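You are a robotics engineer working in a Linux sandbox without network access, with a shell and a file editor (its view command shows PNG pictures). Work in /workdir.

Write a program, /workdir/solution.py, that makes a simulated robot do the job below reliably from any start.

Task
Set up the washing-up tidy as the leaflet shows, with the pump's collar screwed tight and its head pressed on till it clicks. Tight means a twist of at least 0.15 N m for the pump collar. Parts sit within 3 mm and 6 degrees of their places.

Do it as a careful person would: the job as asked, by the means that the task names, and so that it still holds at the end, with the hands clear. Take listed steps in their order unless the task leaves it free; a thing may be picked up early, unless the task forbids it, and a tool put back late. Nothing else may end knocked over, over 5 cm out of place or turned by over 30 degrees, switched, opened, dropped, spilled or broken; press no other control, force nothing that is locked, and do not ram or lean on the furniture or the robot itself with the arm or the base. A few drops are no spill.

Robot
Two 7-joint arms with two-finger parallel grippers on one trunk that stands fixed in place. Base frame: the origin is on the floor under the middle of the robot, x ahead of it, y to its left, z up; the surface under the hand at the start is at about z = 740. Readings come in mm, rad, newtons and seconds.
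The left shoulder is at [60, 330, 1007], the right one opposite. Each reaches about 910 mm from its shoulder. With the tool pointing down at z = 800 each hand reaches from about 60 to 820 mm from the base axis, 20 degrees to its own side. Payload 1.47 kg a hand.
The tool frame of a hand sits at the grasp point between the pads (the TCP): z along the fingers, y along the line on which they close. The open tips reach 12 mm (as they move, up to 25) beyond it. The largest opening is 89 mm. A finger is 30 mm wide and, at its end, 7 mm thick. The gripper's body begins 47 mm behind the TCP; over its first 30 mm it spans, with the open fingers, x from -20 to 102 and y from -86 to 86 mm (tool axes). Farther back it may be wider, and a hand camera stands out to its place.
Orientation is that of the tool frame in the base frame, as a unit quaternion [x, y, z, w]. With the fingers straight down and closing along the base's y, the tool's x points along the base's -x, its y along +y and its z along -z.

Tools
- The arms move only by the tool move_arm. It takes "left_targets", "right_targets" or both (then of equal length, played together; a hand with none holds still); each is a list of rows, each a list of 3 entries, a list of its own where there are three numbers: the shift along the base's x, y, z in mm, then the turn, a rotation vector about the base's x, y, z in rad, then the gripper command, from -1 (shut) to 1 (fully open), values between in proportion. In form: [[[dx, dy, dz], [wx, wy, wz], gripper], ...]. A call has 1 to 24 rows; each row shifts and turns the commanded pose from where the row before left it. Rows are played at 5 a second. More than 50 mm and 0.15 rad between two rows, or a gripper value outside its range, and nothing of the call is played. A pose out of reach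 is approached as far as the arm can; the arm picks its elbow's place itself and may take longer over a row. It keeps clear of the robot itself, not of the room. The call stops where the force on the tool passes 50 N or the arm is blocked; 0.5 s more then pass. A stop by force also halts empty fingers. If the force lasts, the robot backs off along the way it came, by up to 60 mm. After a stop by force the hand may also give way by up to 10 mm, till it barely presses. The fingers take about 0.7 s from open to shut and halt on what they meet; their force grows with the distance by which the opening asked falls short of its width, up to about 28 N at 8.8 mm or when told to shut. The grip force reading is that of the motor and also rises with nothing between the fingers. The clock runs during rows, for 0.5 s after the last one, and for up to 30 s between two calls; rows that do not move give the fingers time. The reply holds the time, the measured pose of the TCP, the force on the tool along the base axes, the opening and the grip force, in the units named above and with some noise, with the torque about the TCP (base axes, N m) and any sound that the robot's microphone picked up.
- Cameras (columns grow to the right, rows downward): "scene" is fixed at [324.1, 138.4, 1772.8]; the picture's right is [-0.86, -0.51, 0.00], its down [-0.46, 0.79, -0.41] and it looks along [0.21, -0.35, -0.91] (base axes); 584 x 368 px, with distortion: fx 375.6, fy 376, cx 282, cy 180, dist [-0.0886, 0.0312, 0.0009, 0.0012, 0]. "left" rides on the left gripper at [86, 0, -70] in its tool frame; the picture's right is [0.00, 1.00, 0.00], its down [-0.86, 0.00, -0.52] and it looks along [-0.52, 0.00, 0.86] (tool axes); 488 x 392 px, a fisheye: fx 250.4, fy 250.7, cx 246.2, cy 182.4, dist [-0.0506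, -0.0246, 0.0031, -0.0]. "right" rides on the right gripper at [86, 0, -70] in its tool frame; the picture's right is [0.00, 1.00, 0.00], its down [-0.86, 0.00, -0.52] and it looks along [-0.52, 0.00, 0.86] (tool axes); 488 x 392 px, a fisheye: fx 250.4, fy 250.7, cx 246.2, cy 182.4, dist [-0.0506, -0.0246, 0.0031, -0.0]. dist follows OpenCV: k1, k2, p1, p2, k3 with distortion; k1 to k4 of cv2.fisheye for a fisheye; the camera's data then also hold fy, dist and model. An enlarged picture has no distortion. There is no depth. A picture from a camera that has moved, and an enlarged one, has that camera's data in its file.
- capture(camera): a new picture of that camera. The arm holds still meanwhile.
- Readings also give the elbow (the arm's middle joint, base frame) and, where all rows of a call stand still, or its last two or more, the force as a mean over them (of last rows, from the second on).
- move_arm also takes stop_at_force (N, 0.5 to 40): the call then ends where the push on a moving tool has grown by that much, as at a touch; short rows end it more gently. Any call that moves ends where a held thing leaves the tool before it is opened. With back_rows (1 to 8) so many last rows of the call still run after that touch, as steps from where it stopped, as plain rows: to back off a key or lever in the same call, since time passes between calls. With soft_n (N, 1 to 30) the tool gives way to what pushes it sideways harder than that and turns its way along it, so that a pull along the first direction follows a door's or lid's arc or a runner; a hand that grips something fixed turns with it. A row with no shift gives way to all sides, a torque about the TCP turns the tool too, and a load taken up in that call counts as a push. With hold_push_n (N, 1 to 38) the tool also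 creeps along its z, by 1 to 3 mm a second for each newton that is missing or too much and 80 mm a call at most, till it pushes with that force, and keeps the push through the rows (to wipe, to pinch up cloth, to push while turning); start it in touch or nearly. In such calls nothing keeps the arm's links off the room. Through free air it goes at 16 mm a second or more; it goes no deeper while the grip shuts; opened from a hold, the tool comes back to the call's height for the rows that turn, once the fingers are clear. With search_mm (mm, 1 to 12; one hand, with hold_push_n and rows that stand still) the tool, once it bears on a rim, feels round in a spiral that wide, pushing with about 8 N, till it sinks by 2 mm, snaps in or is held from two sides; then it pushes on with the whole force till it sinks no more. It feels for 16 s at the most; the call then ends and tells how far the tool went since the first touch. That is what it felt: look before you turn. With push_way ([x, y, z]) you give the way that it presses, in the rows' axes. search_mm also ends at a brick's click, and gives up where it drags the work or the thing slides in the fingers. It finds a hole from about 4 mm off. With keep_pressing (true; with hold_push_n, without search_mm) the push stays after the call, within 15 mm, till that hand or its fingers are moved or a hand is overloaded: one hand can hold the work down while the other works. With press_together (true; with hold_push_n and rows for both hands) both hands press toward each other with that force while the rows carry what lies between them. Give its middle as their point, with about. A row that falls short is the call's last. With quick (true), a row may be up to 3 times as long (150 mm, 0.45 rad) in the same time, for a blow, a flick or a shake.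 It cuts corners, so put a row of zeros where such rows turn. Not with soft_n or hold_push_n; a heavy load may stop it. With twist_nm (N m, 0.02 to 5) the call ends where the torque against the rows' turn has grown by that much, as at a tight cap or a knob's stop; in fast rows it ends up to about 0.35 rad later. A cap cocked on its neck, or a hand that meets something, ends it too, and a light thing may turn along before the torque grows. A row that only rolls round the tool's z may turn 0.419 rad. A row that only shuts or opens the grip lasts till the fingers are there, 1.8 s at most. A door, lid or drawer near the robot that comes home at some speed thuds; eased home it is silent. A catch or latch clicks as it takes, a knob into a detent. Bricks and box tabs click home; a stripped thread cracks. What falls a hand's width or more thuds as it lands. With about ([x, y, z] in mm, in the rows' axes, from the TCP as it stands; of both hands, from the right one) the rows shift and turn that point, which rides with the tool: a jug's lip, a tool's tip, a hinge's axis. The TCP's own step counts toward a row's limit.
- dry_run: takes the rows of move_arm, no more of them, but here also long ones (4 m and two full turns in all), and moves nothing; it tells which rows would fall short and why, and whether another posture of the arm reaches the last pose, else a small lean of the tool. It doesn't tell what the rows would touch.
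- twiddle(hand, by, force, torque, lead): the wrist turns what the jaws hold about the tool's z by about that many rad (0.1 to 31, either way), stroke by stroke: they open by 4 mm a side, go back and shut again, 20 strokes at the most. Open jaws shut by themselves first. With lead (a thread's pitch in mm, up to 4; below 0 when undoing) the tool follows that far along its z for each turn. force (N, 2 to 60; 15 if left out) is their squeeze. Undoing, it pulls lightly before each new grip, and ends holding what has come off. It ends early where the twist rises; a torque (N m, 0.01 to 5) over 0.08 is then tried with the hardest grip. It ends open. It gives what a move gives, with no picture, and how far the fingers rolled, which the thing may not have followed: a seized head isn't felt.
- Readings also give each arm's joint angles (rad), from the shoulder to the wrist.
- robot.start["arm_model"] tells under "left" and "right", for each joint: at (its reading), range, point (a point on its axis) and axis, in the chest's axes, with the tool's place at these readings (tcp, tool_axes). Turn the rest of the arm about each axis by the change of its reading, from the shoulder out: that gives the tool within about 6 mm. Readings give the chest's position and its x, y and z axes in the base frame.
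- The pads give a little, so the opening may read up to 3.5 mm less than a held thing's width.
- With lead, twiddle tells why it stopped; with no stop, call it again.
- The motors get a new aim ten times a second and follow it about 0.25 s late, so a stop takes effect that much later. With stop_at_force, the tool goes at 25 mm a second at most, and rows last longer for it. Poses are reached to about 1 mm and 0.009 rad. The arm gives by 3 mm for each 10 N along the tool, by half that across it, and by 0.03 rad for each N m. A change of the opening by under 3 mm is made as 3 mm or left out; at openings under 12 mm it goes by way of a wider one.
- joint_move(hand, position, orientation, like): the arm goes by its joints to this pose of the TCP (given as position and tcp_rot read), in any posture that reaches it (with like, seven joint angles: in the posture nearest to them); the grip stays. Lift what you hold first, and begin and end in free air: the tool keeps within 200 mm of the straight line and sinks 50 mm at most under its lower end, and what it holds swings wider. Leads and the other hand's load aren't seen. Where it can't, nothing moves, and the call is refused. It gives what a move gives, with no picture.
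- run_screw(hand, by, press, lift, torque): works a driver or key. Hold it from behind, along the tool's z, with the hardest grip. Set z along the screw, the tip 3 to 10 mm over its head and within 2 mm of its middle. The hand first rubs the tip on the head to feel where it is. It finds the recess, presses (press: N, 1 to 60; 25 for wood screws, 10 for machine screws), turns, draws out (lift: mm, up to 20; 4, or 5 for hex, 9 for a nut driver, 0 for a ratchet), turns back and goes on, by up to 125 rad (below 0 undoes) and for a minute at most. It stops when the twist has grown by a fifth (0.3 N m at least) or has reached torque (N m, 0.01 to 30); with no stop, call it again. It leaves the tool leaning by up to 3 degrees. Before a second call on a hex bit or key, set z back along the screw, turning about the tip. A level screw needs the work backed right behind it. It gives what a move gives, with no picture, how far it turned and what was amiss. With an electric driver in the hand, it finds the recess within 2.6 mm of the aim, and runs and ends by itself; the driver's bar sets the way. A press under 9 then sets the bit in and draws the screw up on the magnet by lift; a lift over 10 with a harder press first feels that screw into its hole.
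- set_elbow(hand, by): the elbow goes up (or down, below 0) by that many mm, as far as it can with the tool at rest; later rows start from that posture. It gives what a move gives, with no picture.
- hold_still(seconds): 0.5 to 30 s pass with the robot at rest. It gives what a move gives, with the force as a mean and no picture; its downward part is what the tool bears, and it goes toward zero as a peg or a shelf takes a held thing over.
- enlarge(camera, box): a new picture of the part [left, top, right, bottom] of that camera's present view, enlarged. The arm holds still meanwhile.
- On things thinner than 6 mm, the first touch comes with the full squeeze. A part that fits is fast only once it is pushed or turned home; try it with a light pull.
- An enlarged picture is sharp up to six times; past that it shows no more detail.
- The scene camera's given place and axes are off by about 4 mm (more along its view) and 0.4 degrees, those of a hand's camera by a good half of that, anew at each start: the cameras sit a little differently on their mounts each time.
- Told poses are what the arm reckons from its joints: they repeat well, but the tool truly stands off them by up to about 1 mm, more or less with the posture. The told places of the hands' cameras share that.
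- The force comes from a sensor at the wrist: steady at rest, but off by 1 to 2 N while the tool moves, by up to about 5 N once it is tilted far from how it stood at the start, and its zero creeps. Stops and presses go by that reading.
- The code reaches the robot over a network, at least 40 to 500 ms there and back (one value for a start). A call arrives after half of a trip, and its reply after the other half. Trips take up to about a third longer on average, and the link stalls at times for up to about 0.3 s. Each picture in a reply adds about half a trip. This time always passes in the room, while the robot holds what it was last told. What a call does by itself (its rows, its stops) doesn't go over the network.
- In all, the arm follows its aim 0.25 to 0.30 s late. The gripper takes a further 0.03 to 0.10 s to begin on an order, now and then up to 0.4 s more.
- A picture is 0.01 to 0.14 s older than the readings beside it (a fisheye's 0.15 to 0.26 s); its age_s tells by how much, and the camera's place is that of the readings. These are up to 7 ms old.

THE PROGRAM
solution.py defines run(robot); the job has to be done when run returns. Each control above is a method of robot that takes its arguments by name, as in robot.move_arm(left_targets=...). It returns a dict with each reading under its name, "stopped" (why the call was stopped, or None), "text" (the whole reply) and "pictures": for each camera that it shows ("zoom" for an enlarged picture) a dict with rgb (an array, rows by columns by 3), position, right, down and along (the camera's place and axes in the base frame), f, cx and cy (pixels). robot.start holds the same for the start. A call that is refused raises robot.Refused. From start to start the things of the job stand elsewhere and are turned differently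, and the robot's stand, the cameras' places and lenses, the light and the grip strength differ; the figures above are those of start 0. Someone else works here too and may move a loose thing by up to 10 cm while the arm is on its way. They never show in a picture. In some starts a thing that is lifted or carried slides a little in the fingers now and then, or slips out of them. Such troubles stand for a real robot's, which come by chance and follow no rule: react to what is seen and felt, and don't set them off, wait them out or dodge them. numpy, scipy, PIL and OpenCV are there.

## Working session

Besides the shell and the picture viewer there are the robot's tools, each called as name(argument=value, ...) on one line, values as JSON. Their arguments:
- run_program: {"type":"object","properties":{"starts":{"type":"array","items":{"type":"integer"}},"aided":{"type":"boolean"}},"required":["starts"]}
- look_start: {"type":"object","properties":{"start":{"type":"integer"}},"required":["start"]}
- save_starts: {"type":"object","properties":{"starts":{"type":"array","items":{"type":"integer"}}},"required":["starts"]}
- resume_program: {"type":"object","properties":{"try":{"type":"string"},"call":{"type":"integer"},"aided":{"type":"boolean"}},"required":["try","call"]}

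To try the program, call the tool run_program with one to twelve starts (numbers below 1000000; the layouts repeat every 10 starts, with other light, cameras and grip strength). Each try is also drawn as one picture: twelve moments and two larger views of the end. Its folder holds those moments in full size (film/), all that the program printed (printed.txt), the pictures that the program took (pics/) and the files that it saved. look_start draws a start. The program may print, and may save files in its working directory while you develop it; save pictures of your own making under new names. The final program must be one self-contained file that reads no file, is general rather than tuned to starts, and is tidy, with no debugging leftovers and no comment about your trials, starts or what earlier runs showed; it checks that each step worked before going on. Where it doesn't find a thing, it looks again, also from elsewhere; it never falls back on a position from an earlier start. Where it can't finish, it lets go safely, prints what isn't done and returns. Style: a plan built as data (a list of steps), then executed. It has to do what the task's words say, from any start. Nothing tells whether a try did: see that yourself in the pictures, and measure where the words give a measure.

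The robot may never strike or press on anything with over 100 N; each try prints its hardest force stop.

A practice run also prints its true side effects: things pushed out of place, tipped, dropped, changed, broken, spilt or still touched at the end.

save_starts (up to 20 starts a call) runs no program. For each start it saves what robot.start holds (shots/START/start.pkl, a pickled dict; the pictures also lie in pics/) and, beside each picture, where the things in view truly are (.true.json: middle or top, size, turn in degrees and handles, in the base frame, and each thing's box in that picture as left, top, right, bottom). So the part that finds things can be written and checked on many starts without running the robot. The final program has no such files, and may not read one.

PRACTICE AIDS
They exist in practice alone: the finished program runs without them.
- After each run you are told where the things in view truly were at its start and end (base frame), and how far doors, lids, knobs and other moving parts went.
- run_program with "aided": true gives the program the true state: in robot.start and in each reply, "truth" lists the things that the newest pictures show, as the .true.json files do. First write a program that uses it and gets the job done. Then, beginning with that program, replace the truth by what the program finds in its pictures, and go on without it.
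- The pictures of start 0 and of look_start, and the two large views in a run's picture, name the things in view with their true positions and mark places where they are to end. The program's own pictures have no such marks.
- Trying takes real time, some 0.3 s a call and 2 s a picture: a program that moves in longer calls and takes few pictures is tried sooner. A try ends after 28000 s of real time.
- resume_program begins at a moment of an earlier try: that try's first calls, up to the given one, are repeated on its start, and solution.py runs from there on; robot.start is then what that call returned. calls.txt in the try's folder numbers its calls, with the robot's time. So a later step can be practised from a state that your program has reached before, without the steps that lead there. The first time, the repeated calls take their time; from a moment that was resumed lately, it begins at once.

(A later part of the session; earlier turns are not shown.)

```bash
cd /workdir && cat src/g_rig.py && cat src/h_sight.py
```

```text
# ---------------------------------------------------------------- moving and looking

UNSEEN = TABLE + 235                # till the bench has been looked over, things are taken to stand this high
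WALLS = np.array([420, -595])       # the bench's back and side wall, from the tray's middle


class Setback(Exception):
    """Something didn't go as meant; the step is taken up anew."""


class Refusal(Setback):
    """The robot refused a call."""


class Rig:
    """The robot with its arms, and what is known of the things on the bench."""

    def __init__(self, robot):
        self.robot, self.things = robot, make_things()
        self.seats = make_seats(self.things)
        self.arms = [Arm(hand, robot.start) for hand in ('left', 'right')]
        self.floor = UNSEEN     # the hands stay above this
        self.settled = True
        self.clicks = 0         # how many have been heard

    @contextmanager
    def keeping_above(self, floor):
        self.floor = floor
        try:
            yield
        finally:
            self.floor = TABLE if self.things.leaflet.pose is not None else UNSEEN

    def other(self, arm):
        return self.arms[arm is self.arms[0]]

    def placed(self, *but):
        """The things whose poses are known, but for these."""
        return [thing for thing in vars(self.things).values() if thing.pose is not None and thing not in but]

    def seats_of(self, thing):
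        """Those seats and holders of a thing whose places are known."""
        return [seat for seat in vars(self.seats).values() if seat.part is thing and {seat.base, seat.frame} <= set(self.placed())]

    def homes(self, thing):
        """For each of them, the poses in which it may be there."""
        return [seat.likely_poses for seat in self.seats_of(thing)]

    def room(self, arm, *but, parked=False):
        """The arm's surroundings without its load and the things named, if need be with the other arm taken as parked."""
        other = self.other(arm)
        balls = other.balls((PARKED if parked else other.joints)[None])[0]
        return Room(self.placed(arm.held, *but), balls, self.floor, self.walls(arm))

    def walls(self, arm):
        """Where the walls are; till the tray shows that, the arm goes no farther out than it has to."""
        if self.things.tray.pose is not None:
            return WALLS + self.things.tray.pose[:2, 3]
        limbs = arm.limb_balls(arm.joints[None])[0]
        return 950, min(-520, (limbs[:, 1] - limbs[:, 3]).min() - FAR)

    def call(self, control, **arguments):
        """Runs a control that gives readings, and tells why it was stopped, if it was."""
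        try:
            reply = getattr(self.robot, control)(**arguments)
        except self.robot.Refused as refusal:
            log('   refused', control, refusal)  # dev
            raise Refusal(f'{control} was refused: {refusal}') from refusal
        watch_reply(self, control, arguments, reply)  # dev
        self.settled = control == 'hold_still'
        self.clicks += any(word in reply['text'].partition('heard:')[2] for word in ('snap', 'click'))
        for arm in self.arms:
            arm.read(reply)
        for arm in self.arms:
            if arm.held and arm.opening < 2:
                thing, arm.held = arm.held, None
                thing.lose()
                raise Setback(f'the {thing.name} slipped out of the fingers')
        return reply['stopped']

    def play(self, arm, rows, **options):
        """Plays (shift, turn) rows with the gripper as it is told to be."""
        rows = [[list(map(float, shift)), list(map(float, turn)), arm.order] for shift, turn in rows]
        for first in range(0, len(rows), 24):
            stopped = self.call('move_arm', **{f'{arm.hand}_targets': rows[first:first + 24]}, **options)
            if stopped:
                return stopped
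        return None

    def slide(self, arm, target, step=20.0, **options):
        """Moves the tool along a straight line, by `step` mm a row."""
        twist = twist_between(arm.tool, target, np.zeros(3))
        count = int(max(length(twist[:3]) / step, length(twist[3:]) / 0.08)) + 1
        return self.play(arm, [(twist[:3] / count, twist[3:] / count)] * count, **options)

    def open_to(self, arm, opening):
        arm.held, arm.order = None, float(np.clip(opening / 44 - 1, -1, 1))
        self.play(arm, [(np.zeros(3), np.zeros(3))])

    def take_posture(self, arm, joints, tool=None, halvings=2):
        tool = arm.tools(joints[None])[0] if tool is None else tool
        try:
            stopped = self.call('joint_move', hand=arm.hand, position=tool[:3, 3].tolist(), like=joints.tolist(),
                                orientation=Rotation.from_matrix(tool[:3, :3]).as_quat().tolist())
        except Refusal:
            if not halvings:
                raise
            self.take_posture(arm, (arm.joints + joints) / 2, halvings=halvings - 1)
            return self.take_posture(arm, joints, tool, halvings - 1)
        if np.abs(arm.joints - joints).max() > 0.25: log('   posture', np.round(joints, 2), 'got', arm.joints)  # dev
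        if stopped:
            raise Setback(f'the {arm.hand} arm was stopped on its way: {stopped}')

    def follow(self, arm, route, tool=None):
        for joints in route[:-1]:
            self.take_posture(arm, joints)
        self.take_posture(arm, route[-1], tool)

    def park(self, arm):
        if np.abs(arm.joints - PARKED)[:6].max() > 0.1:
            route = find_route(arm, self.room(arm), np.append(PARKED[:6], np.clip(arm.joints[6], -2.5, 2.5)))
            if route is None:
                raise Setback(f'the {arm.hand} arm has no free way back')
            self.follow(arm, route)

    def travel(self, arm, tool, work):
        """Brings the tool through free air to a pose from which it can slide on to the pose `work`."""
        at_work, _ = arm.solve(work[None])
        (joints,), _ = arm.solve(tool[None], at_work)
        if self.room(arm).to_other_arm(arm.balls(np.vstack([at_work, np.linspace(arm.joints, joints, 12)]))).min() < 60:
            self.park(self.other(arm))
        route = find_route(arm, self.room(arm), joints)
        if route is None:
            self.park(self.other(arm))
            route = find_route(arm, self.room(arm), joints)
        if route is None:
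            raise Setback(f'the {arm.hand} arm has no free way there')
        self.follow(arm, route, tool)

    def snap(self, arm, points):
        """An enlarged picture of these points from where the camera is, or None if it doesn't face them."""
        lens, local = arm.lens, carry(inv(arm.tool @ CAMERA), points)
        angle = angle_between(local, Z)
        bent = angle * (1 + sum(k * angle ** (2 * i + 2) for i, k in enumerate(lens['dist'])))
        pixels = unit(local[:, :2]) * (lens['f'] * bent)[:, None] + (lens['cx'], lens['cy'])
        centre, half = (pixels.min(axis=0) + pixels.max(axis=0)) / 2, np.clip(np.ptp(pixels, axis=0).max() / 2, 30, 150)
        size = np.array(lens['rgb'].shape[1::-1])
        if (centre < 0).any() or (centre > size).any():
            return None
        centre = np.clip(centre, half + 1, size - half - 1)
        if not self.settled:
            self.call('hold_still', seconds=0.5)
        reply = self.robot.enlarge(camera=arm.hand, box=[int(v) for v in (*(centre - half), *(centre + half))])
        balls = np.vstack([each.balls(each.joints[None], loaded=False)[0] for each in self.arms])
        return View(reply['pictures']['zoom'], arm, balls)

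    def watch(self, arm, points, unlike=(), but=(), distances=(270, 370, 470), steepness=0.72):
        """Brings the camera to where it sees the points well, and tells whether it got there."""
        room = self.room(arm)
        for joints in plan_view(arm, room, self.room(arm, *but), points, unlike, distances, steepness):
            if np.array_equal(joints, arm.joints):
                return True
            route = find_route(arm, room, joints)
            if route:
                self.follow(arm, route)
                return True
        return False


# ---------------------------------------------------------------- finding and measuring the things

TALLEST = TABLE + 170                           # no part stands higher
AREA = np.array([(-270, -560), (370, 500)])     # where parts may lie, from the tray's middle
NEARBY = 190                                    # a lost part is first sought this far round its last place
TILES = [(-70, -280), (220, -280), (220, 0), (-70, 0), (-70, 290), (220, 290)]


def corners(thing, margin, pose=None):
    """The corners of the box round a thing."""
    box = zip(thing.mesh.points.min(axis=0) - margin, thing.mesh.points.max(axis=0) + margin)
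    return carry(thing.pose if pose is None else pose, list(itertools.product(*box)))


def landmarks(thing, pose=None):
    return carry(thing.pose if pose is None else pose, thing.balls[5::10, :3])


def patch(centre, half):
    """Points spread over a square of the bench."""
    return np.array([(centre[0] + a, centre[1] + b, TABLE + 20) for a, b in itertools.product((-half, 0, half), repeat=2)])


def nearer_arm(rig, point):
    return min(rig.arms, key=lambda arm: abs(arm.pivots[0, 1] - point[1]))


def two_views(rig, points, frame, but, worker=None):
    """Pictures of `frame` by both cameras, from different sides; a worker's camera stays where it is."""
    if worker is None:
        worker = nearer_arm(rig, points.mean(axis=0))
        if length((rig.other(worker).tool[:3, 3] - points.mean(axis=0))[:2]) < 150:
            rig.park(rig.other(worker))
        rig.watch(worker, points, but=but)
    rig.watch(rig.other(worker), points, [(worker.tool @ CAMERA)[:3, 3]], but)
    views = [view for view in (rig.snap(rig.other(worker), frame), rig.snap(worker, frame)) if view]
    if not views:
        raise Setback('neither camera faces the work')
    return views


def identify(rig, thing, pose, worker=None):
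    """Takes a close look at where a thing is thought to lie; gives its best fit there or near by, if any is convincing."""
    views = two_views(rig, landmarks(thing, pose), corners(thing, 22, pose), thing.stack, worker)
    search = Search(thing, views, rig.placed(thing))
    rivals = search.candidates(carry(pose, thing.mesh.middle)[:2] + [[-30], [30]], rig.homes(thing), 2400)
    return search.best([pose] + rivals[:4])


def confirm(rig, thing, worker):
    """Sees that a thing still lies about where it did, and takes its pose anew."""
    guess = identify(rig, thing, thing.pose, worker)
    if guess is None:
        thing.lose()
        raise Setback(f'the {thing.name} is not where it was')
    thing.move_to(guess.pose)


def single_out(rig, thing, poses):
    """Looks closely at up to three of these places, till one shows the thing plainly; it takes the best pose seen."""
    guesses = []
    for _ in range(3):
        if poses and not any(guess.score > PLAIN for guess in guesses):
            guesses += filter(None, [identify(rig, thing, poses[0])])
            poses = [pose for pose in poses if length(carry(pose - poses[0], thing.mesh.middle)) > 25]
    if guesses:
        thing.move_to(max(guesses, key=attrgetter('score')).pose)


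def look_over(rig, centre, earlier):
    """Pictures a square of the bench from above, from another side than the earlier pictures of it."""
    arm = nearer_arm(rig, centre)
    if abs(rig.other(arm).tool[1, 3] - centre[1]) < 330:
        rig.park(rig.other(arm))
    rig.watch(arm, patch(centre, 80), [view.eye for view in earlier], [rig.things.tray], (400, 470), 0.95)
    return [view for view in [rig.snap(arm, patch(centre, 165))] if view]


def whereabouts(thing, middle, reach):
    """The corners of the area in which a thing may lie: clear of the walls, and within reach of its last place."""
    area = middle + AREA + thing.mesh.radius * np.array([(0, 1), (-1, 0)])
    return area if thing.last is None else np.clip(carry(thing.last, thing.mesh.middle)[:2] + [[-reach], [reach]], *area)


def seek(rig, things):
    """Looks for lost things: first round where they last were, then all over the bench, then from other sides."""
    middle = (rig.things.tray.last if rig.things.tray.pose is None else rig.things.tray.pose)[:2, 3]
    nearby = [tuple(carry(thing.last, thing.mesh.middle)[:2]) for thing in things if thing.last is not None]
    tiles, pictures = [tuple(middle + tile) for tile in TILES], {}
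    for arm in rig.arms:
        rig.park(arm)
    with rig.keeping_above(TALLEST):
        for centres, reach in [(2 * nearby, NEARBY)] + 3 * [(tiles, np.inf)]:
            for centre in centres:
                pictures[centre] = pictures.get(centre, []) + look_over(rig, centre, pictures.get(centre, []))
            views = sum(pictures.values(), [])
            if centres is tiles:
                measure(rig, [Guess(thing, thing.pose, GROUNDED) for thing in (rig.things.board, rig.things.leaflet)], views)
            for thing in (thing for thing in things if thing.pose is None and views):
                poses = Search(thing, views, rig.placed()).candidates(whereabouts(thing, middle, reach), rig.homes(thing))
                log('  seek', thing.name, [(carry(p, thing.mesh.middle).round().tolist(), round(float(MERITS[id(p)]), 2)) for p in poses[:3]])  # dev
                holders = [seat.pose for seat in rig.seats_of(thing) if seat.base is rig.things.board and thing.last is None]
                single_out(rig, thing, holders + poses)
            if all(thing.pose is not None for thing in things):
                return


def need(rig, *things):
    """Makes sure that the poses of these things are known."""
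    for thing in things:
        if thing.pose is None:
            seek(rig, [thing])
        if thing.pose is None:
            raise Setback(f'the {thing.name} is not to be found')


def overview(rig):
    """Finds the board, the tray and the leaflet in wide pictures from high up."""
    fixtures, views = (rig.things.board, rig.things.tray, rig.things.leaflet), []
    for _ in range(3):
        for arm in rig.arms:
            centre = (640, 0.35 * arm.pivots[0, 1])
            rig.park(rig.other(arm))
            rig.watch(arm, patch(centre, 100), [view.eye for view in views if view.arm is arm], (), (520, 600), 0.9)
            views += [view for view in [rig.snap(arm, patch(centre, 330))] if view]
            arm.white = np.median([view.rgb[::4, ::4] for view in views if view.arm is arm], axis=(0, 1, 2))
        for thing in (thing for thing in fixtures if thing.pose is None):
            search = Search(thing, views, rig.placed())
            guess = search.best(search.candidates(BENCH, count=30000)[:4])
            thing.pose = guess and search.relief.settle(thing, levelled(guess.pose, thing.mesh.middle)[None])[0]
        if all(thing.pose is not None for thing in fixtures):
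            return
    raise Setback('the board, the tray and the leaflet are not all in sight')


def calibrate(rig):
    """Finds how the cameras sit on their mounts, from pictures of the tray from six sides."""
    tray, views = rig.things.tray, []
    for _, arm in itertools.product(range(3), rig.arms):
        rig.park(rig.other(arm))
        rig.watch(arm, landmarks(tray), [view.eye for view in views if view.arm is arm], [tray], (280, 340))
        views += [view for view in [rig.snap(arm, corners(tray, 12))] if view]
    guess, = fit([Guess(tray, tray.pose, GROUNDED * [1, 1, 0.25, 1, 1, 1])], views, [], WIDE + FINE, True, 500)
    show(guess, views, [])  # dev
    for arm in rig.arms: log('   mount', np.round(twist_between(np.eye(4), arm.mount, np.zeros(3)) * [1, 1, 1, 57.3, 57.3, 57.3], 2))  # dev
    if guess.score < SURE:
        tray.lose()
        raise Setback('the tray is not where it seemed to be')
    tray.pose = guess.pose


def survey(rig):
    things = rig.things
    with rig.keeping_above(UNSEEN):
        overview(rig)
    with rig.keeping_above(TALLEST):
        calibrate(rig)
    seek(rig, [things.barrel, things.rail, things.flask, things.cradle, things.brush, things.dish, things.head, things.collar])


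def measure(rig, guesses, views):
    """Fits the guesses to the views together. Things that fit take their new poses; the others are given back."""
    others = [(thing.mesh, thing.pose) for thing in rig.placed(*(guess.thing for guess in guesses))]
    for guess in guesses:
        guess.pose = refit(guess, views, others + [other.body for other in guesses if other is not guess]).pose
    fit(guesses, views, others, FINE[1:])
    for guess in guesses: show(guess, views, others + [g.body for g in guesses if g is not guess], guess.score < KEPT)  # dev
    for guess in reversed(guesses):
        if guess.score > KEPT:
            guess.thing.move_to(guess.pose)
    for arm in rig.arms:
        if arm.held:
            arm.hold = inv(arm.tool) @ arm.held.pose
    return [guess.thing for guess in guesses if guess.score <= KEPT]


def guess_hold(arm):
    """A guess at the pose of what is held, which may have slid or swung between the pads."""
    twists = [np.hstack([-sag * Z, side * swing * DEG * arm.tool[:3, 1]])
              for swing, sag in ((7, 0), (7, 8), (18, 0), (18, 8), (36, 0), (36, 8), (60, 0), (85, 0)) for side in (-1, 1)]
    return Guess(arm.held, arm.held.pose, LOOSE, [twisted(arm.held.pose, twist, arm.tool[:3, 3]) for twist in twists])


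def guess_lean(thing):
    """A guess at the pose of a thing that was stood up and may have tipped."""
    return Guess(thing, thing.pose, LOOSE, [thing.pose @ turned(5 * DEG * axis) for axis in (X, Y, -X, -Y)])


def guess_upright(thing):
    return Guess(thing, levelled(thing.pose, thing.mesh.middle), LEVEL)


def seat_views(rig, seat, worker=None):
    """Two pictures of a part and the rim of its seat."""
    rim = carry(seat.pose, list(itertools.product((-25, 25), (-25, 25), (seat.depth - 15, seat.depth))))
    points = np.vstack([landmarks(seat.part)[::2], rim[1::2] + 8 * Z])
    return two_views(rig, points, np.vstack([corners(seat.part, 10), rim]), seat.part.stack, worker)


def inspect(rig, seat, worker=None):
    """Measures a part against its seat and tells whether it sits there."""
    part, base = seat.part, seat.base
    views = seat_views(rig, seat, worker)
    unseen = measure(rig, [guess_lean(part), guess_upright(base)], views)
    for thing in unseen:
        thing.lose()
    if unseen:
        raise Setback(f'the {unseen[0].name} is not seen in its place')
    log('   seated miss', np.round(seat.miss * [1, 1, 1, 57.3, 57.3, 57.3], 1), seat.holds)  # dev
    base.riders = base.riders | {part} if seat.holds else base.riders - {part}
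    return seat.holds
```

```bash
cd /workdir && cat dev/hooks.py dev/x_drop.py dev/x_hr.py dev/t_plan.py dev/t_why.py dev/t_cover.py dev/ed.py dev/brief.sh; ls dev
```

```text
# ======================================================== development only
import pickle, time, re, os, traceback
from PIL import Image
np.set_printoptions(suppress=True, linewidth=200, precision=2)
SHOWN, MERITS, NOTED, LAST = [], {}, [], {}
_LOG = []
def log(*a):
    if not _LOG: _LOG.append(open('log.txt', 'w') if not os.getcwd().rstrip('/') == '/workdir' else __import__('sys').stdout)
    print(*a, file=_LOG[0], flush=True)
_print = print
def print(*a, **k):
    if 'file' not in k and _LOG and _LOG[0].name == 'log.txt': log('>>>', *a)
    _print(*a, **k)
def describe(m):
    a, b = m.start @ m.grip['tool'], m.end @ m.grip['tool']
    f = lambda t: 'tilt %.0f az %.0f cam %.0f' % (angle_between(t[:3, 2], -Z) / DEG, heading(t[:3, 2]) / DEG, heading(t[:3, 0]) / DEG)
    return '%s cost %.1f w %.0f flaw %.1f %s | %s -> %s at %s up %s' % (m.arm.hand, m.cost, m.grip['width'], m.grip['flaw'], m.kind, f(a), f(b), np.round(m.end[:3, 3]), np.round(m.end[:3, 2], 1))
def overlay(v, mesh, pose, others):
    im = np.clip(v.rgb * 1.3, 0, 255).astype('u1').copy()
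    for u in v.project(carry(pose, v.outline(mesh, pose, 300, others)[0]))[0]:
        cv2.circle(im, (int(round(u[0])), int(round(u[1]))), 1, (255, 0, 255), -1)
    up = -v.pose[2, :2]
    k = int(round(np.arctan2(up[0], up[1]) / (np.pi / 2))) % 4
    return np.ascontiguousarray(np.rot90(im, -k))
def note(search, g):
    NOTED.append('t%.0f s%.2f g%.0f c%.2f' % (angle_between(g.pose[:3, 2], Z) / DEG, g.score, g.gain, search.rate(g.pose[None], 2.0)[1][0]))
def show(g, views, others, bad=False):
    n = len(SHOWN); SHOWN.append(g.thing.name)
    log('   [%d]%s %s mid %s tilt %.1f yaw %.1f score %.2f %s share %s moved %.1f' % (n, ' BAD' * bool(bad), g.thing.name, np.round(g.middle, 1), angle_between(g.pose[:3, 2], Z) / DEG, heading(g.pose[:3, 0]) / DEG, g.score, g.scores, g.shares,
        length(g.middle - g.thing.middle) if g.thing.pose is not None else -1), '{%s}' % ' | '.join(NOTED) if len(NOTED) > 1 or (bad and NOTED) else '')
    NOTED.clear()
    if views and _LOG[0].name == 'log.txt':
        os.makedirs('fits', exist_ok=True)
        Image.fromarray(np.hstack([cv2.resize(overlay(v, *g.body, others), (488, 488)) for v in views[:6]])).save('fits/%03d.jpg' % n, quality=88)
        pickle.dump(dict(name=g.thing.name, pose=g.pose, views=[v.raw for v in views], poses={k: t.pose for k, t in vars(LAST['rig'].things).items()}, mounts={a.hand: a.mount for a in LAST['rig'].arms}, whites={a.hand: a.white for a in LAST['rig'].arms}), open('fits/%03d.pkl' % n, 'wb'))
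_V0 = View.__init__
def _vinit(s, p, a, b):
    _V0(s, p, a, b); s.raw = dict(hand=a.hand, pic={k: v for k, v in p.items() if k != 'rgb'}, png=cv2.imencode('.png', p['rgb'])[1], balls=b.astype('f4'))
View.__init__ = _vinit
NAMES = {'tidy tray': 'tray', 'tidy parts board': 'board', 'sponge cradle': 'cradle', 'brush dish': 'dish', 'palm brush': 'brush', 'square flask': 'flask', 'pump barrel': 'barrel', 'pump collar': 'collar', 'pump head': 'head', 'cloth rail': 'rail'}
def watch_reply(rig, control, arguments, reply):
    LAST['t'] = reply.get('t'); LAST['rig'] = rig
    heard = reply['text'].partition('heard:')[2].split('\n')[0]
    stop = reply['stopped'] or ''
    if heard or (stop and not ('as much as was asked' in stop and arguments.get('stop_at_force', 0) <= 4)) or control == 'twiddle' or 'search_mm' in arguments:
        extra = [l for l in reply['text'].split('\n') if re.match('fingers|strokes|search|felt', l)]
        log('   ! call %d t %.0f' % (rig.robot.n, reply['t']), control, arguments.get('stop_at_force', ''), stop[:150], 'HEARD' * bool(heard), heard, *extra)
        if 'search_mm' in arguments: log(reply['text'].split('\n')[-3:])
class Counted:
    def __init__(s, robot): s.r, s.n, s.start, s.Refused = robot, 0, robot.start, robot.Refused
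    def __getattr__(s, name):
        f = getattr(s.r, name)
        def g(**k):
            r = f(**k); s.n += 1
            return r
        return g
RESUME = None
def skip_step(rig, k, step):
    if RESUME and k < RESUME['step']: return True
    st = {'poses': {n: t.pose for n, t in vars(rig.things).items()}, 'lasts': {n: t.last for n, t in vars(rig.things).items()}, 'riders': {n: [r.name for r in t.riders] for n, t in vars(rig.things).items()},
          'mounts': [a.mount for a in rig.arms], 'whites': [a.white for a in rig.arms], 'orders': [a.order for a in rig.arms], 'joints': [a.joints for a in rig.arms], 'call': rig.robot.n, 'step': k,
          'start': {n: v for n, v in rig.robot.start.items() if n != 'pictures'}, 'lens': {a.hand: {**a.lens, 'rgb': np.zeros(a.lens['rgb'].shape[:2] + (0,))} for a in rig.arms}}
    pickle.dump(st, open('state%d.pkl' % k, 'wb')); log('STEP', k, step.title, 'call', rig.robot.n, 't', LAST.get('t'), 'cpu %.0f' % time.process_time())
def restore(robot, st):
    robot.start = {**st['start'], 'pictures': st['lens']}; robot.n = st['call']
    rig = Rig(robot); by = {t.name: t for t in vars(rig.things).values()}
    for n, p in st['poses'].items():
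        t = getattr(rig.things, n); t.pose, t.last, t.riders = p, st['lasts'][n], {by[r] for r in st['riders'][n]}
    for a, m, o, w, j in zip(rig.arms, st['mounts'], st['orders'], st['whites'], st['joints']): a.mount, a.order, a.white, a.joints = m, o, w, j; a.tool = a.tools(j[None])[0]
    rig.floor = TABLE; LAST['rig'] = rig
    return rig
def maybe_resumed(rig):
    log('start')
    if not RESUME: return rig
    rig = restore(rig.robot, RESUME); rig.call('hold_still', seconds=0.5)
    return rig
def meddle(at, seat, attempt): return at
def verdict(rig): log('END call', rig.robot.n, 't', LAST.get('t'), 'cpu %.0f' % time.process_time())

# fault injection: every part is let fall once somewhere on its way
DROPQ, DRNG = {'sponge cradle', 'brush dish', 'palm brush', 'flask', 'pump barrel', 'pump collar', 'pump head', 'cloth rail'}, []
_travel = Rig.travel
def travel(rig, arm, tool, work):
    if arm.held and arm.held.name in DROPQ:
        if not DRNG: DRNG.append(np.random.default_rng(int(rig.robot.start['pictures']['left']['f'] * 1000)))
        DROPQ.remove(arm.held.name)
        (joints,), _ = arm.solve(tool[None], arm.solve(work[None])[0])
        rig.park(rig.other(arm))
        stops = [arm.joints] + (find_route(arm, rig.room(arm), joints) or [arm.joints])
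        s = DRNG[0].uniform(0, len(stops) - 1); k = int(s)
        rig.follow(arm, stops[1:k + 1] + [stops[k] + (s - k) * (stops[k + 1] - stops[k])])
        log('   DROP', arm.held.name, 'from', np.round(arm.held.middle))
        way = unit((tool - arm.tool)[:3, 3] * (1, 1, 0)) * 4
        r = rig.robot.move_arm(**{arm.hand + '_targets': [[way.tolist(), [0, 0, 0], min(1.0, (arm.opening + 14) / 44 - 1)]] * 4})
        arm.read(r); thing, arm.held = arm.held, None; arm.order = min(1.0, arm.opening / 44 - 1); thing.lose()
        raise Setback('the %s was let fall by the test' % thing.name)
    _travel(rig, arm, tool, work)
Rig.travel = travel

DROPQ &= {'pump head', 'cloth rail'}
exec(open('/workdir/dev/load.py').read())
def from_fit(run, k):
    st=pickle.load(open(f'/workdir/runs/{run}/state1.pkl','rb')); rig=restore(Counted(FakeRobot(0)),st)
    d=pickle.load(open(f'/workdir/runs/{run}/fits/{k:03d}.pkl','rb'))
    for n,p in d['poses'].items(): getattr(rig.things,n).pose=p
    thing=next(t for t in vars(rig.things).values() if t.name==d['name'])
    arms={a.hand:a for a in rig.arms}
    for h,a in arms.items(): a.mount=d['mounts'][h]; a.white=d['whites'][h]
    views=[View({**r['pic'],'rgb':cv2.imdecode(r['png'],1)},arms[r['hand']],r['balls'].astype(float)) for r in d['views']]
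    return rig,thing,d['pose'],views
if __name__=='__main__' and 't_plan' in sys.argv[0]:
    for k in map(int,sys.argv[2:]):
        rig,thing,pose,views=from_fit(sys.argv[1],k); thing.pose=pose
        t0=time.time(); next_move(rig,next(s for s in vars(rig.seats).values() if s.part is thing)); print(k,len(thing.grips),time.time()-t0)
exec(open('/workdir/dev/t_plan.py').read())
def why(rig,thing,*but):
    for arm in rig.arms:
        room=rig.room(arm,thing,*but,parked=True); rise=room.rise(thing,thing.pose)
        G=thing.grips; var=(thing.pose@spins(thing.sides))
        tools=(var[None]@G['tool'][:,None]).reshape(-1,4,4); g=np.repeat(G,thing.sides)
        ok=tools[:,2,2]<0.1
        ok&=np.array([ (carry(t,hand_balls(round(w))[:,:3])[:,2]-hand_balls(round(w))[:,3]).min()>TABLE+1 for t,w in zip(tools,g['width'])])
        tools,g=tools[ok],g[ok]
        j,v=arm.solve(tools); away=withdrawn(tools,g['stand_off']); above=shifted(tools,rise*Z)
        v1=arm.solve(away,j)[1]; v2=arm.solve(above,j)[1]
        cl=lambda T,f: np.array([room.clearance(moved_balls(t[None],hand_balls(f(w))))[0] for t,w in zip(T,g['width'])])
        c0=cl(tools,gap_for); c1=cl(away,gap_for); c2=cl(above,round); c3=room.clearance(arm.limb_balls(j))
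        print(arm.hand,'rise',rise,'n',len(tools),'ik',v.sum(),'ik all',(v&v1&v2).sum(),'| hand at',(c0>.8).sum(),'away',((c0>.8)&(c1>.8)).sum(),'above',((c0>.8)&(c1>.8)&(c2>.8)).sum(),'| ik+hand',(v&(c0>.8)).sum(),(v&v1&v2&(c0>.8)).sum(),(v&v1&v2&(c0>.8)&(c1>.8)&(c2>.8)).sum(),'limbs',(v&v1&v2&(c0>.8)&(c1>.8)&(c2>.8)&(c3>.8)).sum())
        score=np.where(v,np.minimum(c0,10),-99)
        for i in np.argsort(-score)[:4]: print('    w %.0f flaw %.1f tilt %.0f az %.0f cam %.0f ik %d%d%d gaps %.1f %.1f %.1f %.1f'%(g['width'][i],g['flaw'][i],angle_between(tools[i,:3,2],-Z)/DEG,heading(tools[i,:3,2])/DEG,heading(tools[i,:3,0])/DEG,v[i],v1[i],v2[i],c0[i],c1[i],c2[i],c3[i]),j[i])
def from_state(run,k): return restore(Counted(FakeRobot(0)),pickle.load(open(f'/workdir/runs/{run}/state{k}.pkl','rb')))
if 't_why' in sys.argv[0]:
    rig=from_state(sys.argv[1],int(sys.argv[2])); th=rig.things; t=getattr(th,sys.argv[3])
    print({k:np.round(x.middle).tolist() for k,x in vars(th).items() if x.pose is not None}, 'tilt', angle_between(t.pose[:3,2],Z)/DEG)
    why(rig,t); print('without rail'); why(rig,t,th.rail)
exec(open('/workdir/dev/sim.py').read())
ORDER=('cradle','dish','brush','flask','barrel','collar','head','rail')
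def scene(k,seed):
    global RNG
    RNG=np.random.default_rng(seed); rig=layout(seed%10)
    for o in ORDER[:ORDER.index(k)]: getattr(rig.things,o).pose=getattr(rig.seats,o).pose
    t=getattr(rig.things,k); seat=getattr(rig.seats,k); TRUTH.clear(); TRUTH.update({x.name:x.pose for x in vars(rig.things).values()})
    s=RNG.random(); t.pose=drop_pose(rig,t,s*t.middle+(1-s)*seat.pose[:3,3],40)
    return rig,t,seat
def chain(rig,t,seat):
    out=[]
    for _ in range(5):
        rooms={arm: rig.room(arm, t, parked=True) for arm in rig.arms}
        m=plan_move(rooms, seat, rig.things.board)
        if m.kind is None:
            d=plan_drag(rooms,t)
            if d.kind is None: out.append('NONE'); return False,out
            out.append('drag%s t%.0f'%(np.round((d.end-d.start)[:2,3]),angle_between((d.start@d.grip['tool'])[:3,2],-Z)/DEG)); t.pose=d.end; continue
        out.append('w%.0f/f%.1f c%.0f t%.0f>%.0f%s'%(m.grip['width'],m.grip['flaw'],m.cost,angle_between((m.start@m.grip['tool'])[:3,2],-Z)/DEG,angle_between((m.end@m.grip['tool'])[:3,2],-Z)/DEG,'' if m.kind=='seat' else ' up%.0f'%m.end[2,2]))
        if m.kind=='seat': return True,out
        t.pose=m.end
    return False,out
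if 't_cover' in sys.argv[0]:
  for k in sys.argv[3:]:
    n=0; t0=time.time(); seeds=range(int(sys.argv[1]),int(sys.argv[2]))
    for seed in seeds:
        rig,t,seat=scene(k,seed); head='%s %d at %s up %s'%(k,seed,np.round(t.middle-rig.things.tray.pose[:3,3]).astype(int),np.round(t.pose[2,:3],1)+0)
        ok,out=chain(rig,t,seat); n+=ok
        if not ok or os.environ.get('V'): _print('  ','ok  ' if ok else 'FAIL',head,' | '.join(out),flush=True)
    _print(k,n,'of',len(seeds),'%.0fs'%(time.time()-t0),flush=True)
def sub(f, a, b, n=1):
    f = '/workdir/src/' + f
    t = open(f).read(); assert t.count(a) >= 1, (f, a); open(f, 'w').write(t.replace(a, b) if n == 0 else t.replace(a, b, n))
def between(f, a, b, new):
    f = '/workdir/src/' + f
    t = open(f).read(); i = t.index(a); j = t.index(b, i) if b else len(t); open(f, 'w').write(t[:i] + new + t[j:])
#!/bin/bash
# brief.sh run : the notable lines of a run's log
grep -E "BAD|>>>|^   !|  move |changed|refused|posture|searched|False|STEP|END|seek" runs/$1/log.txt | sed -E 's/np.float64//g; s/: the force on the tool changed by.*//; s/ cpu [0-9]+//' | cut -c1-${2:-210}
base.py
brief.sh
build.py
ed.py
hooks.py
load.py
measure.py
mont.py
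offline.py
poses.pkl
rect.py
shapes.py
sim.py
t_colour.py
t_cover.py
t_plan.py
t_prof.py
t_refit.py
t_route.py
t_search.py
t_see.py
t_see2.py
t_seq.py
t_why.py
x1.py
x2.py
x_drop.py
x_hr.py
```

```bash
cd /workdir && awk '/STEP 7/,0' runs/021_start39/log.txt | cut -c1-230 | head -90; cat dev/sim.py
```

```text
STEP 7 press the pump head on till it clicks call 314 t 606.9 cpu 124
  move pump head left cost 8.3 w 24 flaw 0.7 seat | tilt 30 az 60 cam -120 -> tilt 30 az 60 cam -120 at [560.  91. 903.] up [0. 0. 1.]
>>> press the pump head on till it clicks: the left arm has no free way there
  move pump head left cost 8.3 w 24 flaw 0.7 seat | tilt 30 az 60 cam -120 -> tilt 30 az 60 cam -120 at [560.  91. 903.] up [0. 0. 1.]
   [58] pump head mid [666.   37.7 761.6] tilt 0.0 yaw -89.8 score 0.81 [0.85 0.8 ] share [1. 1.] moved 0.6 {t0 s0.81 g220 c0.61 | t0 s0.81 g220 c0.61 | t0 s0.81 g220 c0.61 | t0 s0.63 g127 c0.56 | t0 s0.81 g220 c0.60}
   gripped 23.6 of 23.5 off [-0.1 -0.4  0.3] force [0.7 0.6 0.3]
   [59] pump head mid [664.6  36.9 787.9] tilt 0.5 yaw -93.5 score 0.74 [0.7 0.8] share [0.58 0.88] moved 2.6 
  move pump head left cost 3.8 w 24 flaw 0.7 seat | tilt 30 az 61 cam -120 -> tilt 30 az 63 cam -116 at [560.  91. 903.] up [0. 0. 1.]
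   DROP pump head from [632.   6. 812.]
>>> press the pump head on till it clicks: the pump head was let fall by the test
  seek pump head [([656.0, 11.0, 761.0], 0.4), ([657.0, 26.0, 778.0], 0.26), ([655.0, 26.0, 780.0], 0.26)]
   [60] pump head mid [656.3  10.1 759.9] tilt 87.8 yaw -97.8 score 0.79 [0.82 0.78] share [1. 1.] moved -1.0 {t88 s0.79 g215 c0.78 | t88 s0.79 g216 c0.78 | t88 s0.65 g120 c0.69 | t90 s0.42 g74 c0.58 | t88 s0.66 g119 c0.64}
  move pump head right cost 18.2 w 22 flaw 2.0 set down | tilt 11 az 70 cam 172 -> tilt 12 az -0 cam 90 at [ 653. -210.  767.] up [-0. -1.  0.]
   [61] pump head mid [656.4  11.4 759.6] tilt 87.6 yaw -97.8 score 0.79 [0.84 0.75] share [1.   0.86] moved 1.3 {t88 s0.78 g190 c0.67 | t88 s0.78 g189 c0.67 | t90 s0.49 g85 c0.64 | t93 s0.44 g78 c0.59 | t90 s0.45 g84 c0.63}
   gripped 22.8 of 22.0 off [ 0.3  0.  -0. ] force [ 0.4 -0.2  0.6]
   [62] pump head mid [656.2  11.5 785.3] tilt 88.3 yaw -97.6 score 0.73 [0.83 0.65] share [0.76 0.66] moved 0.5 
  move pump head right cost 14.7 w 22 flaw 2.0 set down | tilt 10 az 69 cam 172 -> tilt 12 az -3 cam 90 at [ 653. -210.  767.] up [-0. -1.  0.]
   bears at [ 0.3  0.1 -2.6  0.1  0.3  0. ] force [-0.4  0.1  0.8]
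  move pump head right cost 8.4 w 22 flaw 2.0 seat | tilt 68 az 91 cam 83 -> tilt 22 az -15 cam 165 at [560.  91. 903.] up [0. 0. 1.]
   [63] pump head mid [ 636.3 -220.9  758.8] tilt 88.5 yaw -179.8 score 0.78 [0.79 0.79] share [1.   0.85] moved 1.6 {t88 s0.77 g204 c0.74 | t88 s0.77 g205 c0.74 | t90 s0.51 g105 c0.57 | t0 s0.30 g30 c0.63 | t0 s0.33 g57 c0.61}
   ! call 382 t 757 move_arm 5 stopped in row 9 (right hand): the force on the tool changed by as much as was asked; the commanded pose now lies on the row's line, as far along as t  
   gripped 33.6 of 22.0 off [-1.1 -3.9  2.3] force [ 1.5 -0.7 -1. ]
>>> press the pump head on till it clicks: the fingers missed the pump head
  seek pump head [([638.0, -221.0, 760.0], 0.55), ([656.0, -221.0, 778.0], 0.37), ([639.0, -223.0, 761.0], 0.34)]
   [64] pump head mid [ 636.8 -221.4  759.5] tilt 88.1 yaw -179.6 score 0.82 [0.79 0.86] share [1. 1.] moved -1.0 {t88 s0.81 g237 c0.78 | t88 s0.81 g236 c0.78 | t90 s0.38 g57 c0.70 | t90 s0.49 g95 c0.69 | t18 s0.38 g67 c0.76}
  move pump head right cost 8.3 w 22 flaw 2.0 seat | tilt 66 az 92 cam 79 -> tilt 22 az -15 cam 165 at [560.  91. 903.] up [0. 0. 1.]
   [65] pump head mid [ 636.9 -221.2  759.6] tilt 88.2 yaw -179.7 score 0.77 [0.77 0.8 ] share [1.   0.82] moved 0.2 {t88 s0.77 g211 c0.72 | t88 s0.77 g212 c0.72 | t127 s0.35 g57 c0.85 | t12 s0.48 g101 c0.70 | t12 s0.48 g100 c0.70
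   ! call 406 t 803 move_arm 5 stopped in row 8 (right hand): the force on the tool changed by as much as was asked; the commanded pose now lies on the row's line, as far along as t  
   gripped 33.6 of 22.0 off [  0.5 -11.    4.4] force [ 1.3 -0.7 -1. ]
>>> press the pump head on till it clicks: the fingers missed the pump head
  seek pump head [([637.0, -223.0, 759.0], 0.55), ([656.0, -222.0, 779.0], 0.38), ([645.0, -222.0, 777.0], 0.38)]
   [66] pump head mid [ 637.1 -222.6  759.4] tilt 88.3 yaw -178.7 score 0.82 [0.8  0.86] share [1. 1.] moved -1.0 {t88 s0.81 g236 c0.75 | t88 s0.81 g236 c0.75 | t86 s0.46 g87 c0.77 | t93 s0.42 g81 c0.69 | t13 s0.45 g93 c0.69}
  move pump head right cost 8.4 w 22 flaw 2.0 seat | tilt 66 az 93 cam 80 -> tilt 22 az -15 cam 165 at [560.  91. 903.] up [0. 0. 1.]
   [67] pump head mid [ 637.2 -222.6  759.3] tilt 88.3 yaw -178.9 score 0.77 [0.78 0.8 ] share [1.   0.82] moved 0.2 {t88 s0.77 g210 c0.68 | t88 s0.77 g210 c0.68 | t90 s0.49 g101 c0.60 | t90 s0.37 g58 c0.66 | t90 s0.48 g99 c0.59}
   ! call 429 t 845 move_arm 5 stopped in row 9 (right hand): the force on the tool changed by as much as was asked; the commanded pose now lies on the row's line, as far along as t  
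   gripped 33.6 of 22.0 off [ 0.9 -7.   3.1] force [ 1.5 -0.8  0. ]
>>> press the pump head on till it clicks: the fingers missed the pump head
  seek pump head [([637.0, -222.0, 759.0], 0.52), ([657.0, -222.0, 778.0], 0.35), ([647.0, -221.0, 777.0], 0.35)]
   [68] pump head mid [ 637.  -222.5  759.6] tilt 88.2 yaw -175.4 score 0.80 [0.79 0.84] share [1. 1.] moved -1.0 {t88 s0.80 g244 c0.81 | t88 s0.81 g248 c0.81 | t90 s0.37 g58 c0.80 | t90 s0.51 g100 c0.64 | t88 s0.56 g121 c0.73}
  move pump head right cost 8.2 w 22 flaw 2.0 seat | tilt 66 az 96 cam 84 -> tilt 22 az -15 cam 165 at [560.  91. 903.] up [0. 0. 1.]
   [69] pump head mid [ 637.2 -222.5  759.6] tilt 88.3 yaw -175.5 score 0.76 [0.76 0.78] share [1.   0.84] moved 0.2 {t88 s0.76 g206 c0.74 | t88 s0.76 g206 c0.74 | t90 s0.49 g100 c0.64 | t18 s0.46 g87 c0.68 | t90 s0.47 g96 c0.62}
   ! call 452 t 887 move_arm 5 stopped in row 9 (right hand): the force on the tool changed by as much as was asked; the commanded pose now lies on the row's line, as far along as t  
   gripped 33.6 of 22.0 off [ 0.3 -4.6  1.9] force [ 1.5 -0.7 -1. ]
>>> press the pump head on till it clicks: the fingers missed the pump head
>>> Not done: press the pump head on till it clicks; point the spout at the cradle; stand the cloth rail in its holes; check that all still sits; check the spout; draw the hands back
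END call 458 t 899.3 cpu 192
"""Kinematic stand-in for the robot, with perfect sight, to fuzz the planning."""
exec(open('/workdir/dev/t_seq.py').read())
import io, contextlib
TRUTH, STATS, OUT = {}, {}, []
def log(*a): OUT.append(' '.join(map(str, a)))
def print(*a, **k): OUT.append('>>> ' + ' '.join(map(str, a))); STATS.setdefault('say', []).append(' '.join(map(str, a)))
def show(*a): pass
def note(*a): pass
def verdict(rig): pass
def skip_step(rig, k, step): log('STEP', k, step.title); return k == 0
def count(k): STATS[k] = STATS.get(k, 0) + 1
def true_hit(rig, arm, joints):
    room = rig.room(arm); g = room.to_other_arm(arm.balls(joints)).min()
    if g < 0: log('   ARMS TOUCH %.0f' % g); count('arms touch')
def fake_call(rig, control, **a):
    count('calls'); stopped = None
    if control == 'joint_move':
        arm = next(x for x in rig.arms if x.hand == a['hand']); true_hit(rig, arm, np.linspace(arm.joints, a['like'], 20))
        arm.joints = np.array(a['like']); arm.tool = pose_of(a['position'], Rotation.from_quat(a['orientation']).as_matrix()); count('joint moves')
        if arm.held and DROPS.get(arm.held.name) and RNG.random() < 0.7 and STATS.get('lifted') is arm.held and arm.joints is not None:
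            DROPS[arm.held.name] -= 1; t = arm.held; TRUTH[t.name] = drop_pose(rig, t, t.middle); arm.held = None; arm.opening = 0; t.lose()
            log('   DROP', t.name, np.round(carry(TRUTH[t.name], t.mesh.middle)), np.round(TRUTH[t.name][2, :3], 2)); raise Setback('slipped (put in by the test)')
    elif control == 'move_arm':
        arm = next(x for x in rig.arms if x.hand + '_targets' in a); rows = a[arm.hand + '_targets']; tool = arm.tool
        for shift, turn, order in rows: tool = pose_of(tool[:3, 3] + shift, rot(turn) @ tool[:3, :3])
        if a.get('stop_at_force') == 4: tool = shifted(tool, 8 * Z); stopped = 'force'
        if not np.allclose(tool, arm.tool):
            (j,), (ok,) = arm.solve(tool[None], arm.joints)
            if not ok: (j,), (ok,) = arm.solve(tool[None], j)
            if not ok: log('   UNREACHED', np.round(j, 2)); count('unreached')
            true_hit(rig, arm, j[None])
            if PRESSED.get('thing'): TRUTH[PRESSED['thing'].name] = shifted(TRUTH[PRESSED['thing'].name], (tool - arm.tool)[:3, 3] * (1, 1, 0))
            arm.joints, arm.tool = j, tool
        arm.opening = (order + 1) * 44 if order > -1 else GRIPW.get(arm.hand, 0)
        if order > -1: GRIPW.pop(arm.hand, None)
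    elif control == 'twiddle': stopped = 'torque'
    for arm in rig.arms:
        if arm.held: TRUTH[arm.held.name] = arm.held.pose = arm.tool @ arm.hold; STATS['lifted'] = arm.held
    return stopped
GRIPW, DROPS, PRESSED = {}, {}, {}
Rig.call = fake_call
_close = close_on
def close_on(rig, arm, thing, at, grip):
    GRIPW[arm.hand] = 0; o = rig.open_to
    def open_to(arm_, opening):
        if opening == 0: GRIPW[arm.hand] = grip['width'] - 1
        o(arm_, opening)
    rig.open_to = open_to
    try: _close(rig, arm, thing, at, grip)
    finally: del rig.open_to
def push_down(rig, arm, depth, most): rig.clicks += 1
def snap(rig, arm, points):
    local = carry(inv(arm.tool @ CAMERA), points.mean(axis=0)[None])[0]
    if angle_between(local, Z) > 50 * DEG: count('no picture'); log('   NO PICTURE', arm.hand); return None
    return SimpleNamespace(eye=(arm.tool @ CAMERA)[:3, 3], arm=arm)
Rig.snap = snap
_watch = Rig.watch
def watch(rig, arm, *a, **k):
    ok = _watch(rig, arm, *a, **k)
    if not ok: count('no view'); log('   NO VIEW', arm.hand)
    return ok
Rig.watch = watch
def good(g): g.pose = TRUTH[g.thing.name]; g.scores, g.shares, g.spans = np.ones(2), np.ones(2), np.ones(2); return g
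def fit(guesses, *a, **k): return [good(g) for g in guesses]
def refit(g, *a): return good(g)
class Search:
    def __init__(s, thing, views, others): s.thing = thing
    def candidates(s, *a, **k): p = TRUTH[s.thing.name]; MERITS[id(p)] = 1; return [p]
    def best(s, poses):
        return good(Guess(s.thing, None, LOOSE)) if length(carry(poses[0] - TRUTH[s.thing.name], s.thing.mesh.middle)) < 45 else None
def drop_pose(rig, t, near, spread=45):
    """A random resting pose near a point that penetrates nothing."""
    others = [SimpleNamespace(pose=TRUTH[o.name], skin=o.skin, bears=o.bears) for o in vars(rig.things).values() if o is not t and o.name in TRUTH]
    relief = Relief(others); tree = cKDTree(np.vstack([carry(o.pose, o.skin) for o in others]))
    while True:
        rest = t.rests[RNG.integers(len(t.rests))] if spread or RNG.random() < 0.25 else t.rests[0]
        xy = near[:2] + RNG.normal(size=2) * spread if spread else near[:2] + RNG.uniform((-140, -290), (230, 370))
        p = relief.settle(t, (pose_of((*xy, 0), rot(RNG.uniform(0, 6.3) * Z)) @ rest)[None])[0]
        pts = carry(p, t.skin[::3]); gap = pts[:, 2] - relief.heights[relief.cells(pts)]; low = pts[:, 2].min()
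        floor = relief.heights[relief.cells(pts)]
        if low < 751 and gap.min() > -1 and np.median(floor) > low - 2 and relief.admits(t, p) and tree.query(pts[pts[:, 2] > low + 4])[0].min() > 1.5: return p
def simulate(seed, drops=0, fresh=False):
    global RNG
    RNG = np.random.default_rng(seed); rig = layout(seed % 10); TRUTH.clear(); STATS.clear(); OUT.clear(); GRIPW.clear(); DROPS.clear()
    rig.robot = Counted(rig.robot); parts = [getattr(rig.things, k) for k in ('cradle', 'dish', 'brush', 'flask', 'collar', 'head')]
    for t in vars(rig.things).values():
        if not (fresh and t in parts): TRUTH[t.name] = t.pose
    for t in parts if fresh else ():
        TRUTH[t.name] = t.pose = drop_pose(rig, t, rig.things.tray.middle, 0)
    names = [t.name for t in vars(rig.things).values() if t.pinches]
    for _ in range(drops): k = names[RNG.integers(8)]; DROPS[k] = DROPS.get(k, 0) + 1
    with rig.keeping_above(TALLEST): single_out(rig, rig.things.collar, [rig.things.collar.pose])
    globals()['maybe_resumed'] = lambda r: rig
    t0 = time.process_time(); run(FakeRobot(0)); STATS.pop('lifted', 0); said = [s for s in STATS.pop('say') if 'by the test' not in s]
    os.makedirs('/tmp/sim', exist_ok=True); open(f'/tmp/sim/{seed}.txt', 'w').write('\n'.join(OUT))
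    _print(seed, 'OK  ' if 'set up' in said[-1] else 'FAIL', '%.0fs' % (time.process_time() - t0), STATS, list(dict.fromkeys(s[:110] for s in said[:-1])), flush=True)
    return rig
if 'sim.py' in sys.argv[0]:
    drops, fresh = int(sys.argv[1]), int(sys.argv[2])
    for seed in range(int(sys.argv[3]), int(sys.argv[4])): simulate(seed, drops, fresh)
```

```bash
cd /workdir && awk '/STEP 7/,0' runs/021_start31/log.txt | cut -c1-230 | head -60
```

```text
STEP 7 press the pump head on till it clicks call 286 t 577.5 cpu 112
  move pump head left cost 17.8 w 7 flaw 8.0 set down | tilt 33 az 26 cam -85 -> tilt 33 az 163 cam 53 at [528. 253. 754.] up [0. 0. 1.]
   [54] pump head mid [670.8  29.2 760.8] tilt 0.0 yaw 87.9 score 0.75 [0.76 0.76] share [1. 1.] moved 0.6 {t0 s0.73 g203 c0.70 | t0 s0.73 g203 c0.70 | t90 s0.26 g14 c0.43 | t180 s0.40 g78 c0.69 | t86 s0.36 g42 c0.47}
   gripped 6.9 of 6.6 off [-0.5  0.   0.4] force [ 0.5 -0.7  0.6]
   [55] pump head mid [668.9  28.7 787.2] tilt 0.8 yaw 86.6 score 0.74 [0.79 0.73] share [0.64 0.79] moved 2.1 
  move pump head left cost 7.6 w 7 flaw 8.0 set down | tilt 33 az 26 cam -85 -> tilt 33 az 165 cam 53 at [528. 253. 754.] up [0. 0. 1.]
   DROP pump head from [651.  21. 812.]
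>>> press the pump head on till it clicks: the pump head was let fall by the test
  seek pump head [([680.0, 29.0, 761.0], 0.44), ([685.0, 28.0, 759.0], 0.34), ([680.0, 29.0, 763.0], 0.31)]
   [56] pump head mid [680.6  30.  760.9] tilt 179.9 yaw 94.1 score 0.74 [0.74 0.76] share [0.91 1.  ] moved -1.0 {t180 s0.73 g203 c0.61 | t180 s0.73 g203 c0.61 | t0 s0.42 g78 c0.53 | t90 s0.38 g49 c0.48 | t90 s0.37 g48 c0.48}
>>> press the pump head on till it clicks: there is no way to move the pump head
  seek pump head [([681.0, 30.0, 762.0], 0.4), ([682.0, 26.0, 759.0], 0.27), ([524.0, 222.0, 761.0], 0.26)]
   [57] pump head mid [680.6  30.2 761. ] tilt 179.9 yaw 94.1 score 0.72 [0.72 0.74] share [0.91 1.  ] moved -1.0 {t180 s0.72 g196 c0.60 | t180 s0.72 g196 c0.60 | t0 s0.42 g71 c0.52 | t0 s0.47 g96 c0.51 | t0 s0.41 g75 c0.51}
>>> press the pump head on till it clicks: there is no way to move the pump head
  seek pump head [([680.0, 29.0, 760.0], 0.45), ([679.0, 30.0, 762.0], 0.3), ([502.0, 188.0, 759.0], 0.29)]
   [58] pump head mid [680.7  30.2 760.9] tilt 179.9 yaw 94.1 score 0.73 [0.73 0.75] share [0.9 1. ] moved -1.0 {t180 s0.72 g199 c0.61 | t180 s0.72 g199 c0.61 | t180 s0.72 g199 c0.61 | t0 s0.40 g71 c0.51 | t90 s0.38 g56 c0.48}
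>>> press the pump head on till it clicks: there is no way to move the pump head
  seek pump head [([679.0, 30.0, 761.0], 0.4), ([678.0, 28.0, 761.0], 0.3), ([681.0, 29.0, 763.0], 0.26)]
   [59] pump head mid [680.5  30.2 760.9] tilt 179.9 yaw 94.1 score 0.72 [0.73 0.74] share [0.93 1.  ] moved -1.0 {t180 s0.72 g199 c0.62 | t180 s0.72 g199 c0.62 | t0 s0.41 g75 c0.53 | t158 s0.40 g71 c0.65}
>>> press the pump head on till it clicks: there is no way to move the pump head
  seek pump head [([680.0, 29.0, 760.0], 0.38), ([505.0, 188.0, 774.0], 0.32), ([679.0, 28.0, 760.0], 0.31)]
   [60] pump head mid [680.9  30.3 760.9] tilt 179.9 yaw 94.1 score 0.73 [0.73 0.75] share [0.89 1.  ] moved -1.0 {t180 s0.73 g198 c0.60 | t180 s0.73 g198 c0.60 | t0 s0.41 g76 c0.51}
>>> press the pump head on till it clicks: there is no way to move the pump head
>>> Not done: press the pump head on till it clicks; point the spout at the cradle; stand the cloth rail in its holes; check that all still sits; check the spout; draw the hands back
END call 373 t 754.5 cpu 165
```

```bash
cd /workdir && sed -n 376,386p runs/021_start39/calls.txt | cut -c1-260; sed -n 402,410p runs/021_start39/calls.txt | cut -c1-260; ls runs/021_start39; cat dev/build.py; cat dev/x1.py | head -30
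```

```text
376 747.3 s joint_move
377 749.2 s joint_move
378 750.3 s hold_still
379 750.5 s enlarge
380 750.7 s enlarge
381 754.1 s move_arm
382 756.8 s move_arm
383 757.7 s move_arm
384 758.6 s move_arm
385 761.3 s move_arm
386 765.0 s move_arm
402 796.9 s hold_still
403 797.0 s enlarge
404 797.3 s enlarge
405 800.8 s move_arm
406 803.1 s move_arm
407 804.0 s move_arm
408 804.9 s move_arm
409 807.6 s move_arm
410 810.8 s joint_move
calls.txt
film
film.png
fits
log.txt
pics
printed.txt
solution.py
state0.pkl
state1.pkl
state2.pkl
state3.pkl
state4.pkl
state5.pkl
state6.pkl
state7.pkl
import sys, glob, re, pickle
final = '--final' in sys.argv
text = ''.join(open(f).read() for f in sorted(glob.glob('/workdir/src/*.py')))
if final:
    text = ''.join(l for l in text.splitlines(True) if not l.rstrip().endswith('# dev'))
else:
    text += open('/workdir/dev/hooks.py').read()
    for f in sys.argv[1:]:
        if f.endswith('.pkl'):
            text += 'RESUME = pickle.loads(%r)\n' % open(f, 'rb').read(); print('resume at call', pickle.load(open(f, 'rb'))['call'])
        else: text += open(f).read()
open('/workdir/solution.py', 'w').write(text)
compile(text, 'solution.py', 'exec'); print(len(text.splitlines()), 'lines')
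def brief(r,h): log(' | '.join(l for l in r['text'].split('\n') if not re.match(r'(%s|chest|%s_(joint|elbow|tcp))'%('left' if h=='right' else 'right',h),l)))
def probe(rig,arm,thing,at):
    if thing is rig.things.head:
        for f in (8,16,24,32):
            rig.slide(arm,shifted(arm.tool,-11*Z),0.5,stop_at_force=f); brief(rig.reply,arm.hand); log(np.round(arm.tool[:3,3]-at[:3,3],1))
    if thing is rig.things.rail:
        rig.slide(arm,shifted(arm.tool,-11*Z),0.5,stop_at_force=8); brief(rig.reply,arm.hand); log(np.round(arm.tool[:3,3]-at[:3,3],1))
def run(robot):
    rig=resumed(Counted(robot)); t=rig.things
    fit_part(rig,t.head,Seat(t.barrel,(0,0,126),13,t.tray,4))
    checkpoint(rig,8)
    fit_part(rig,t.rail,Seat(t.tray,(35,37,4),20,t.tray))
    log(rig.robot.enlarge(camera='left',box=[100,50,400,350])['truth'])
```

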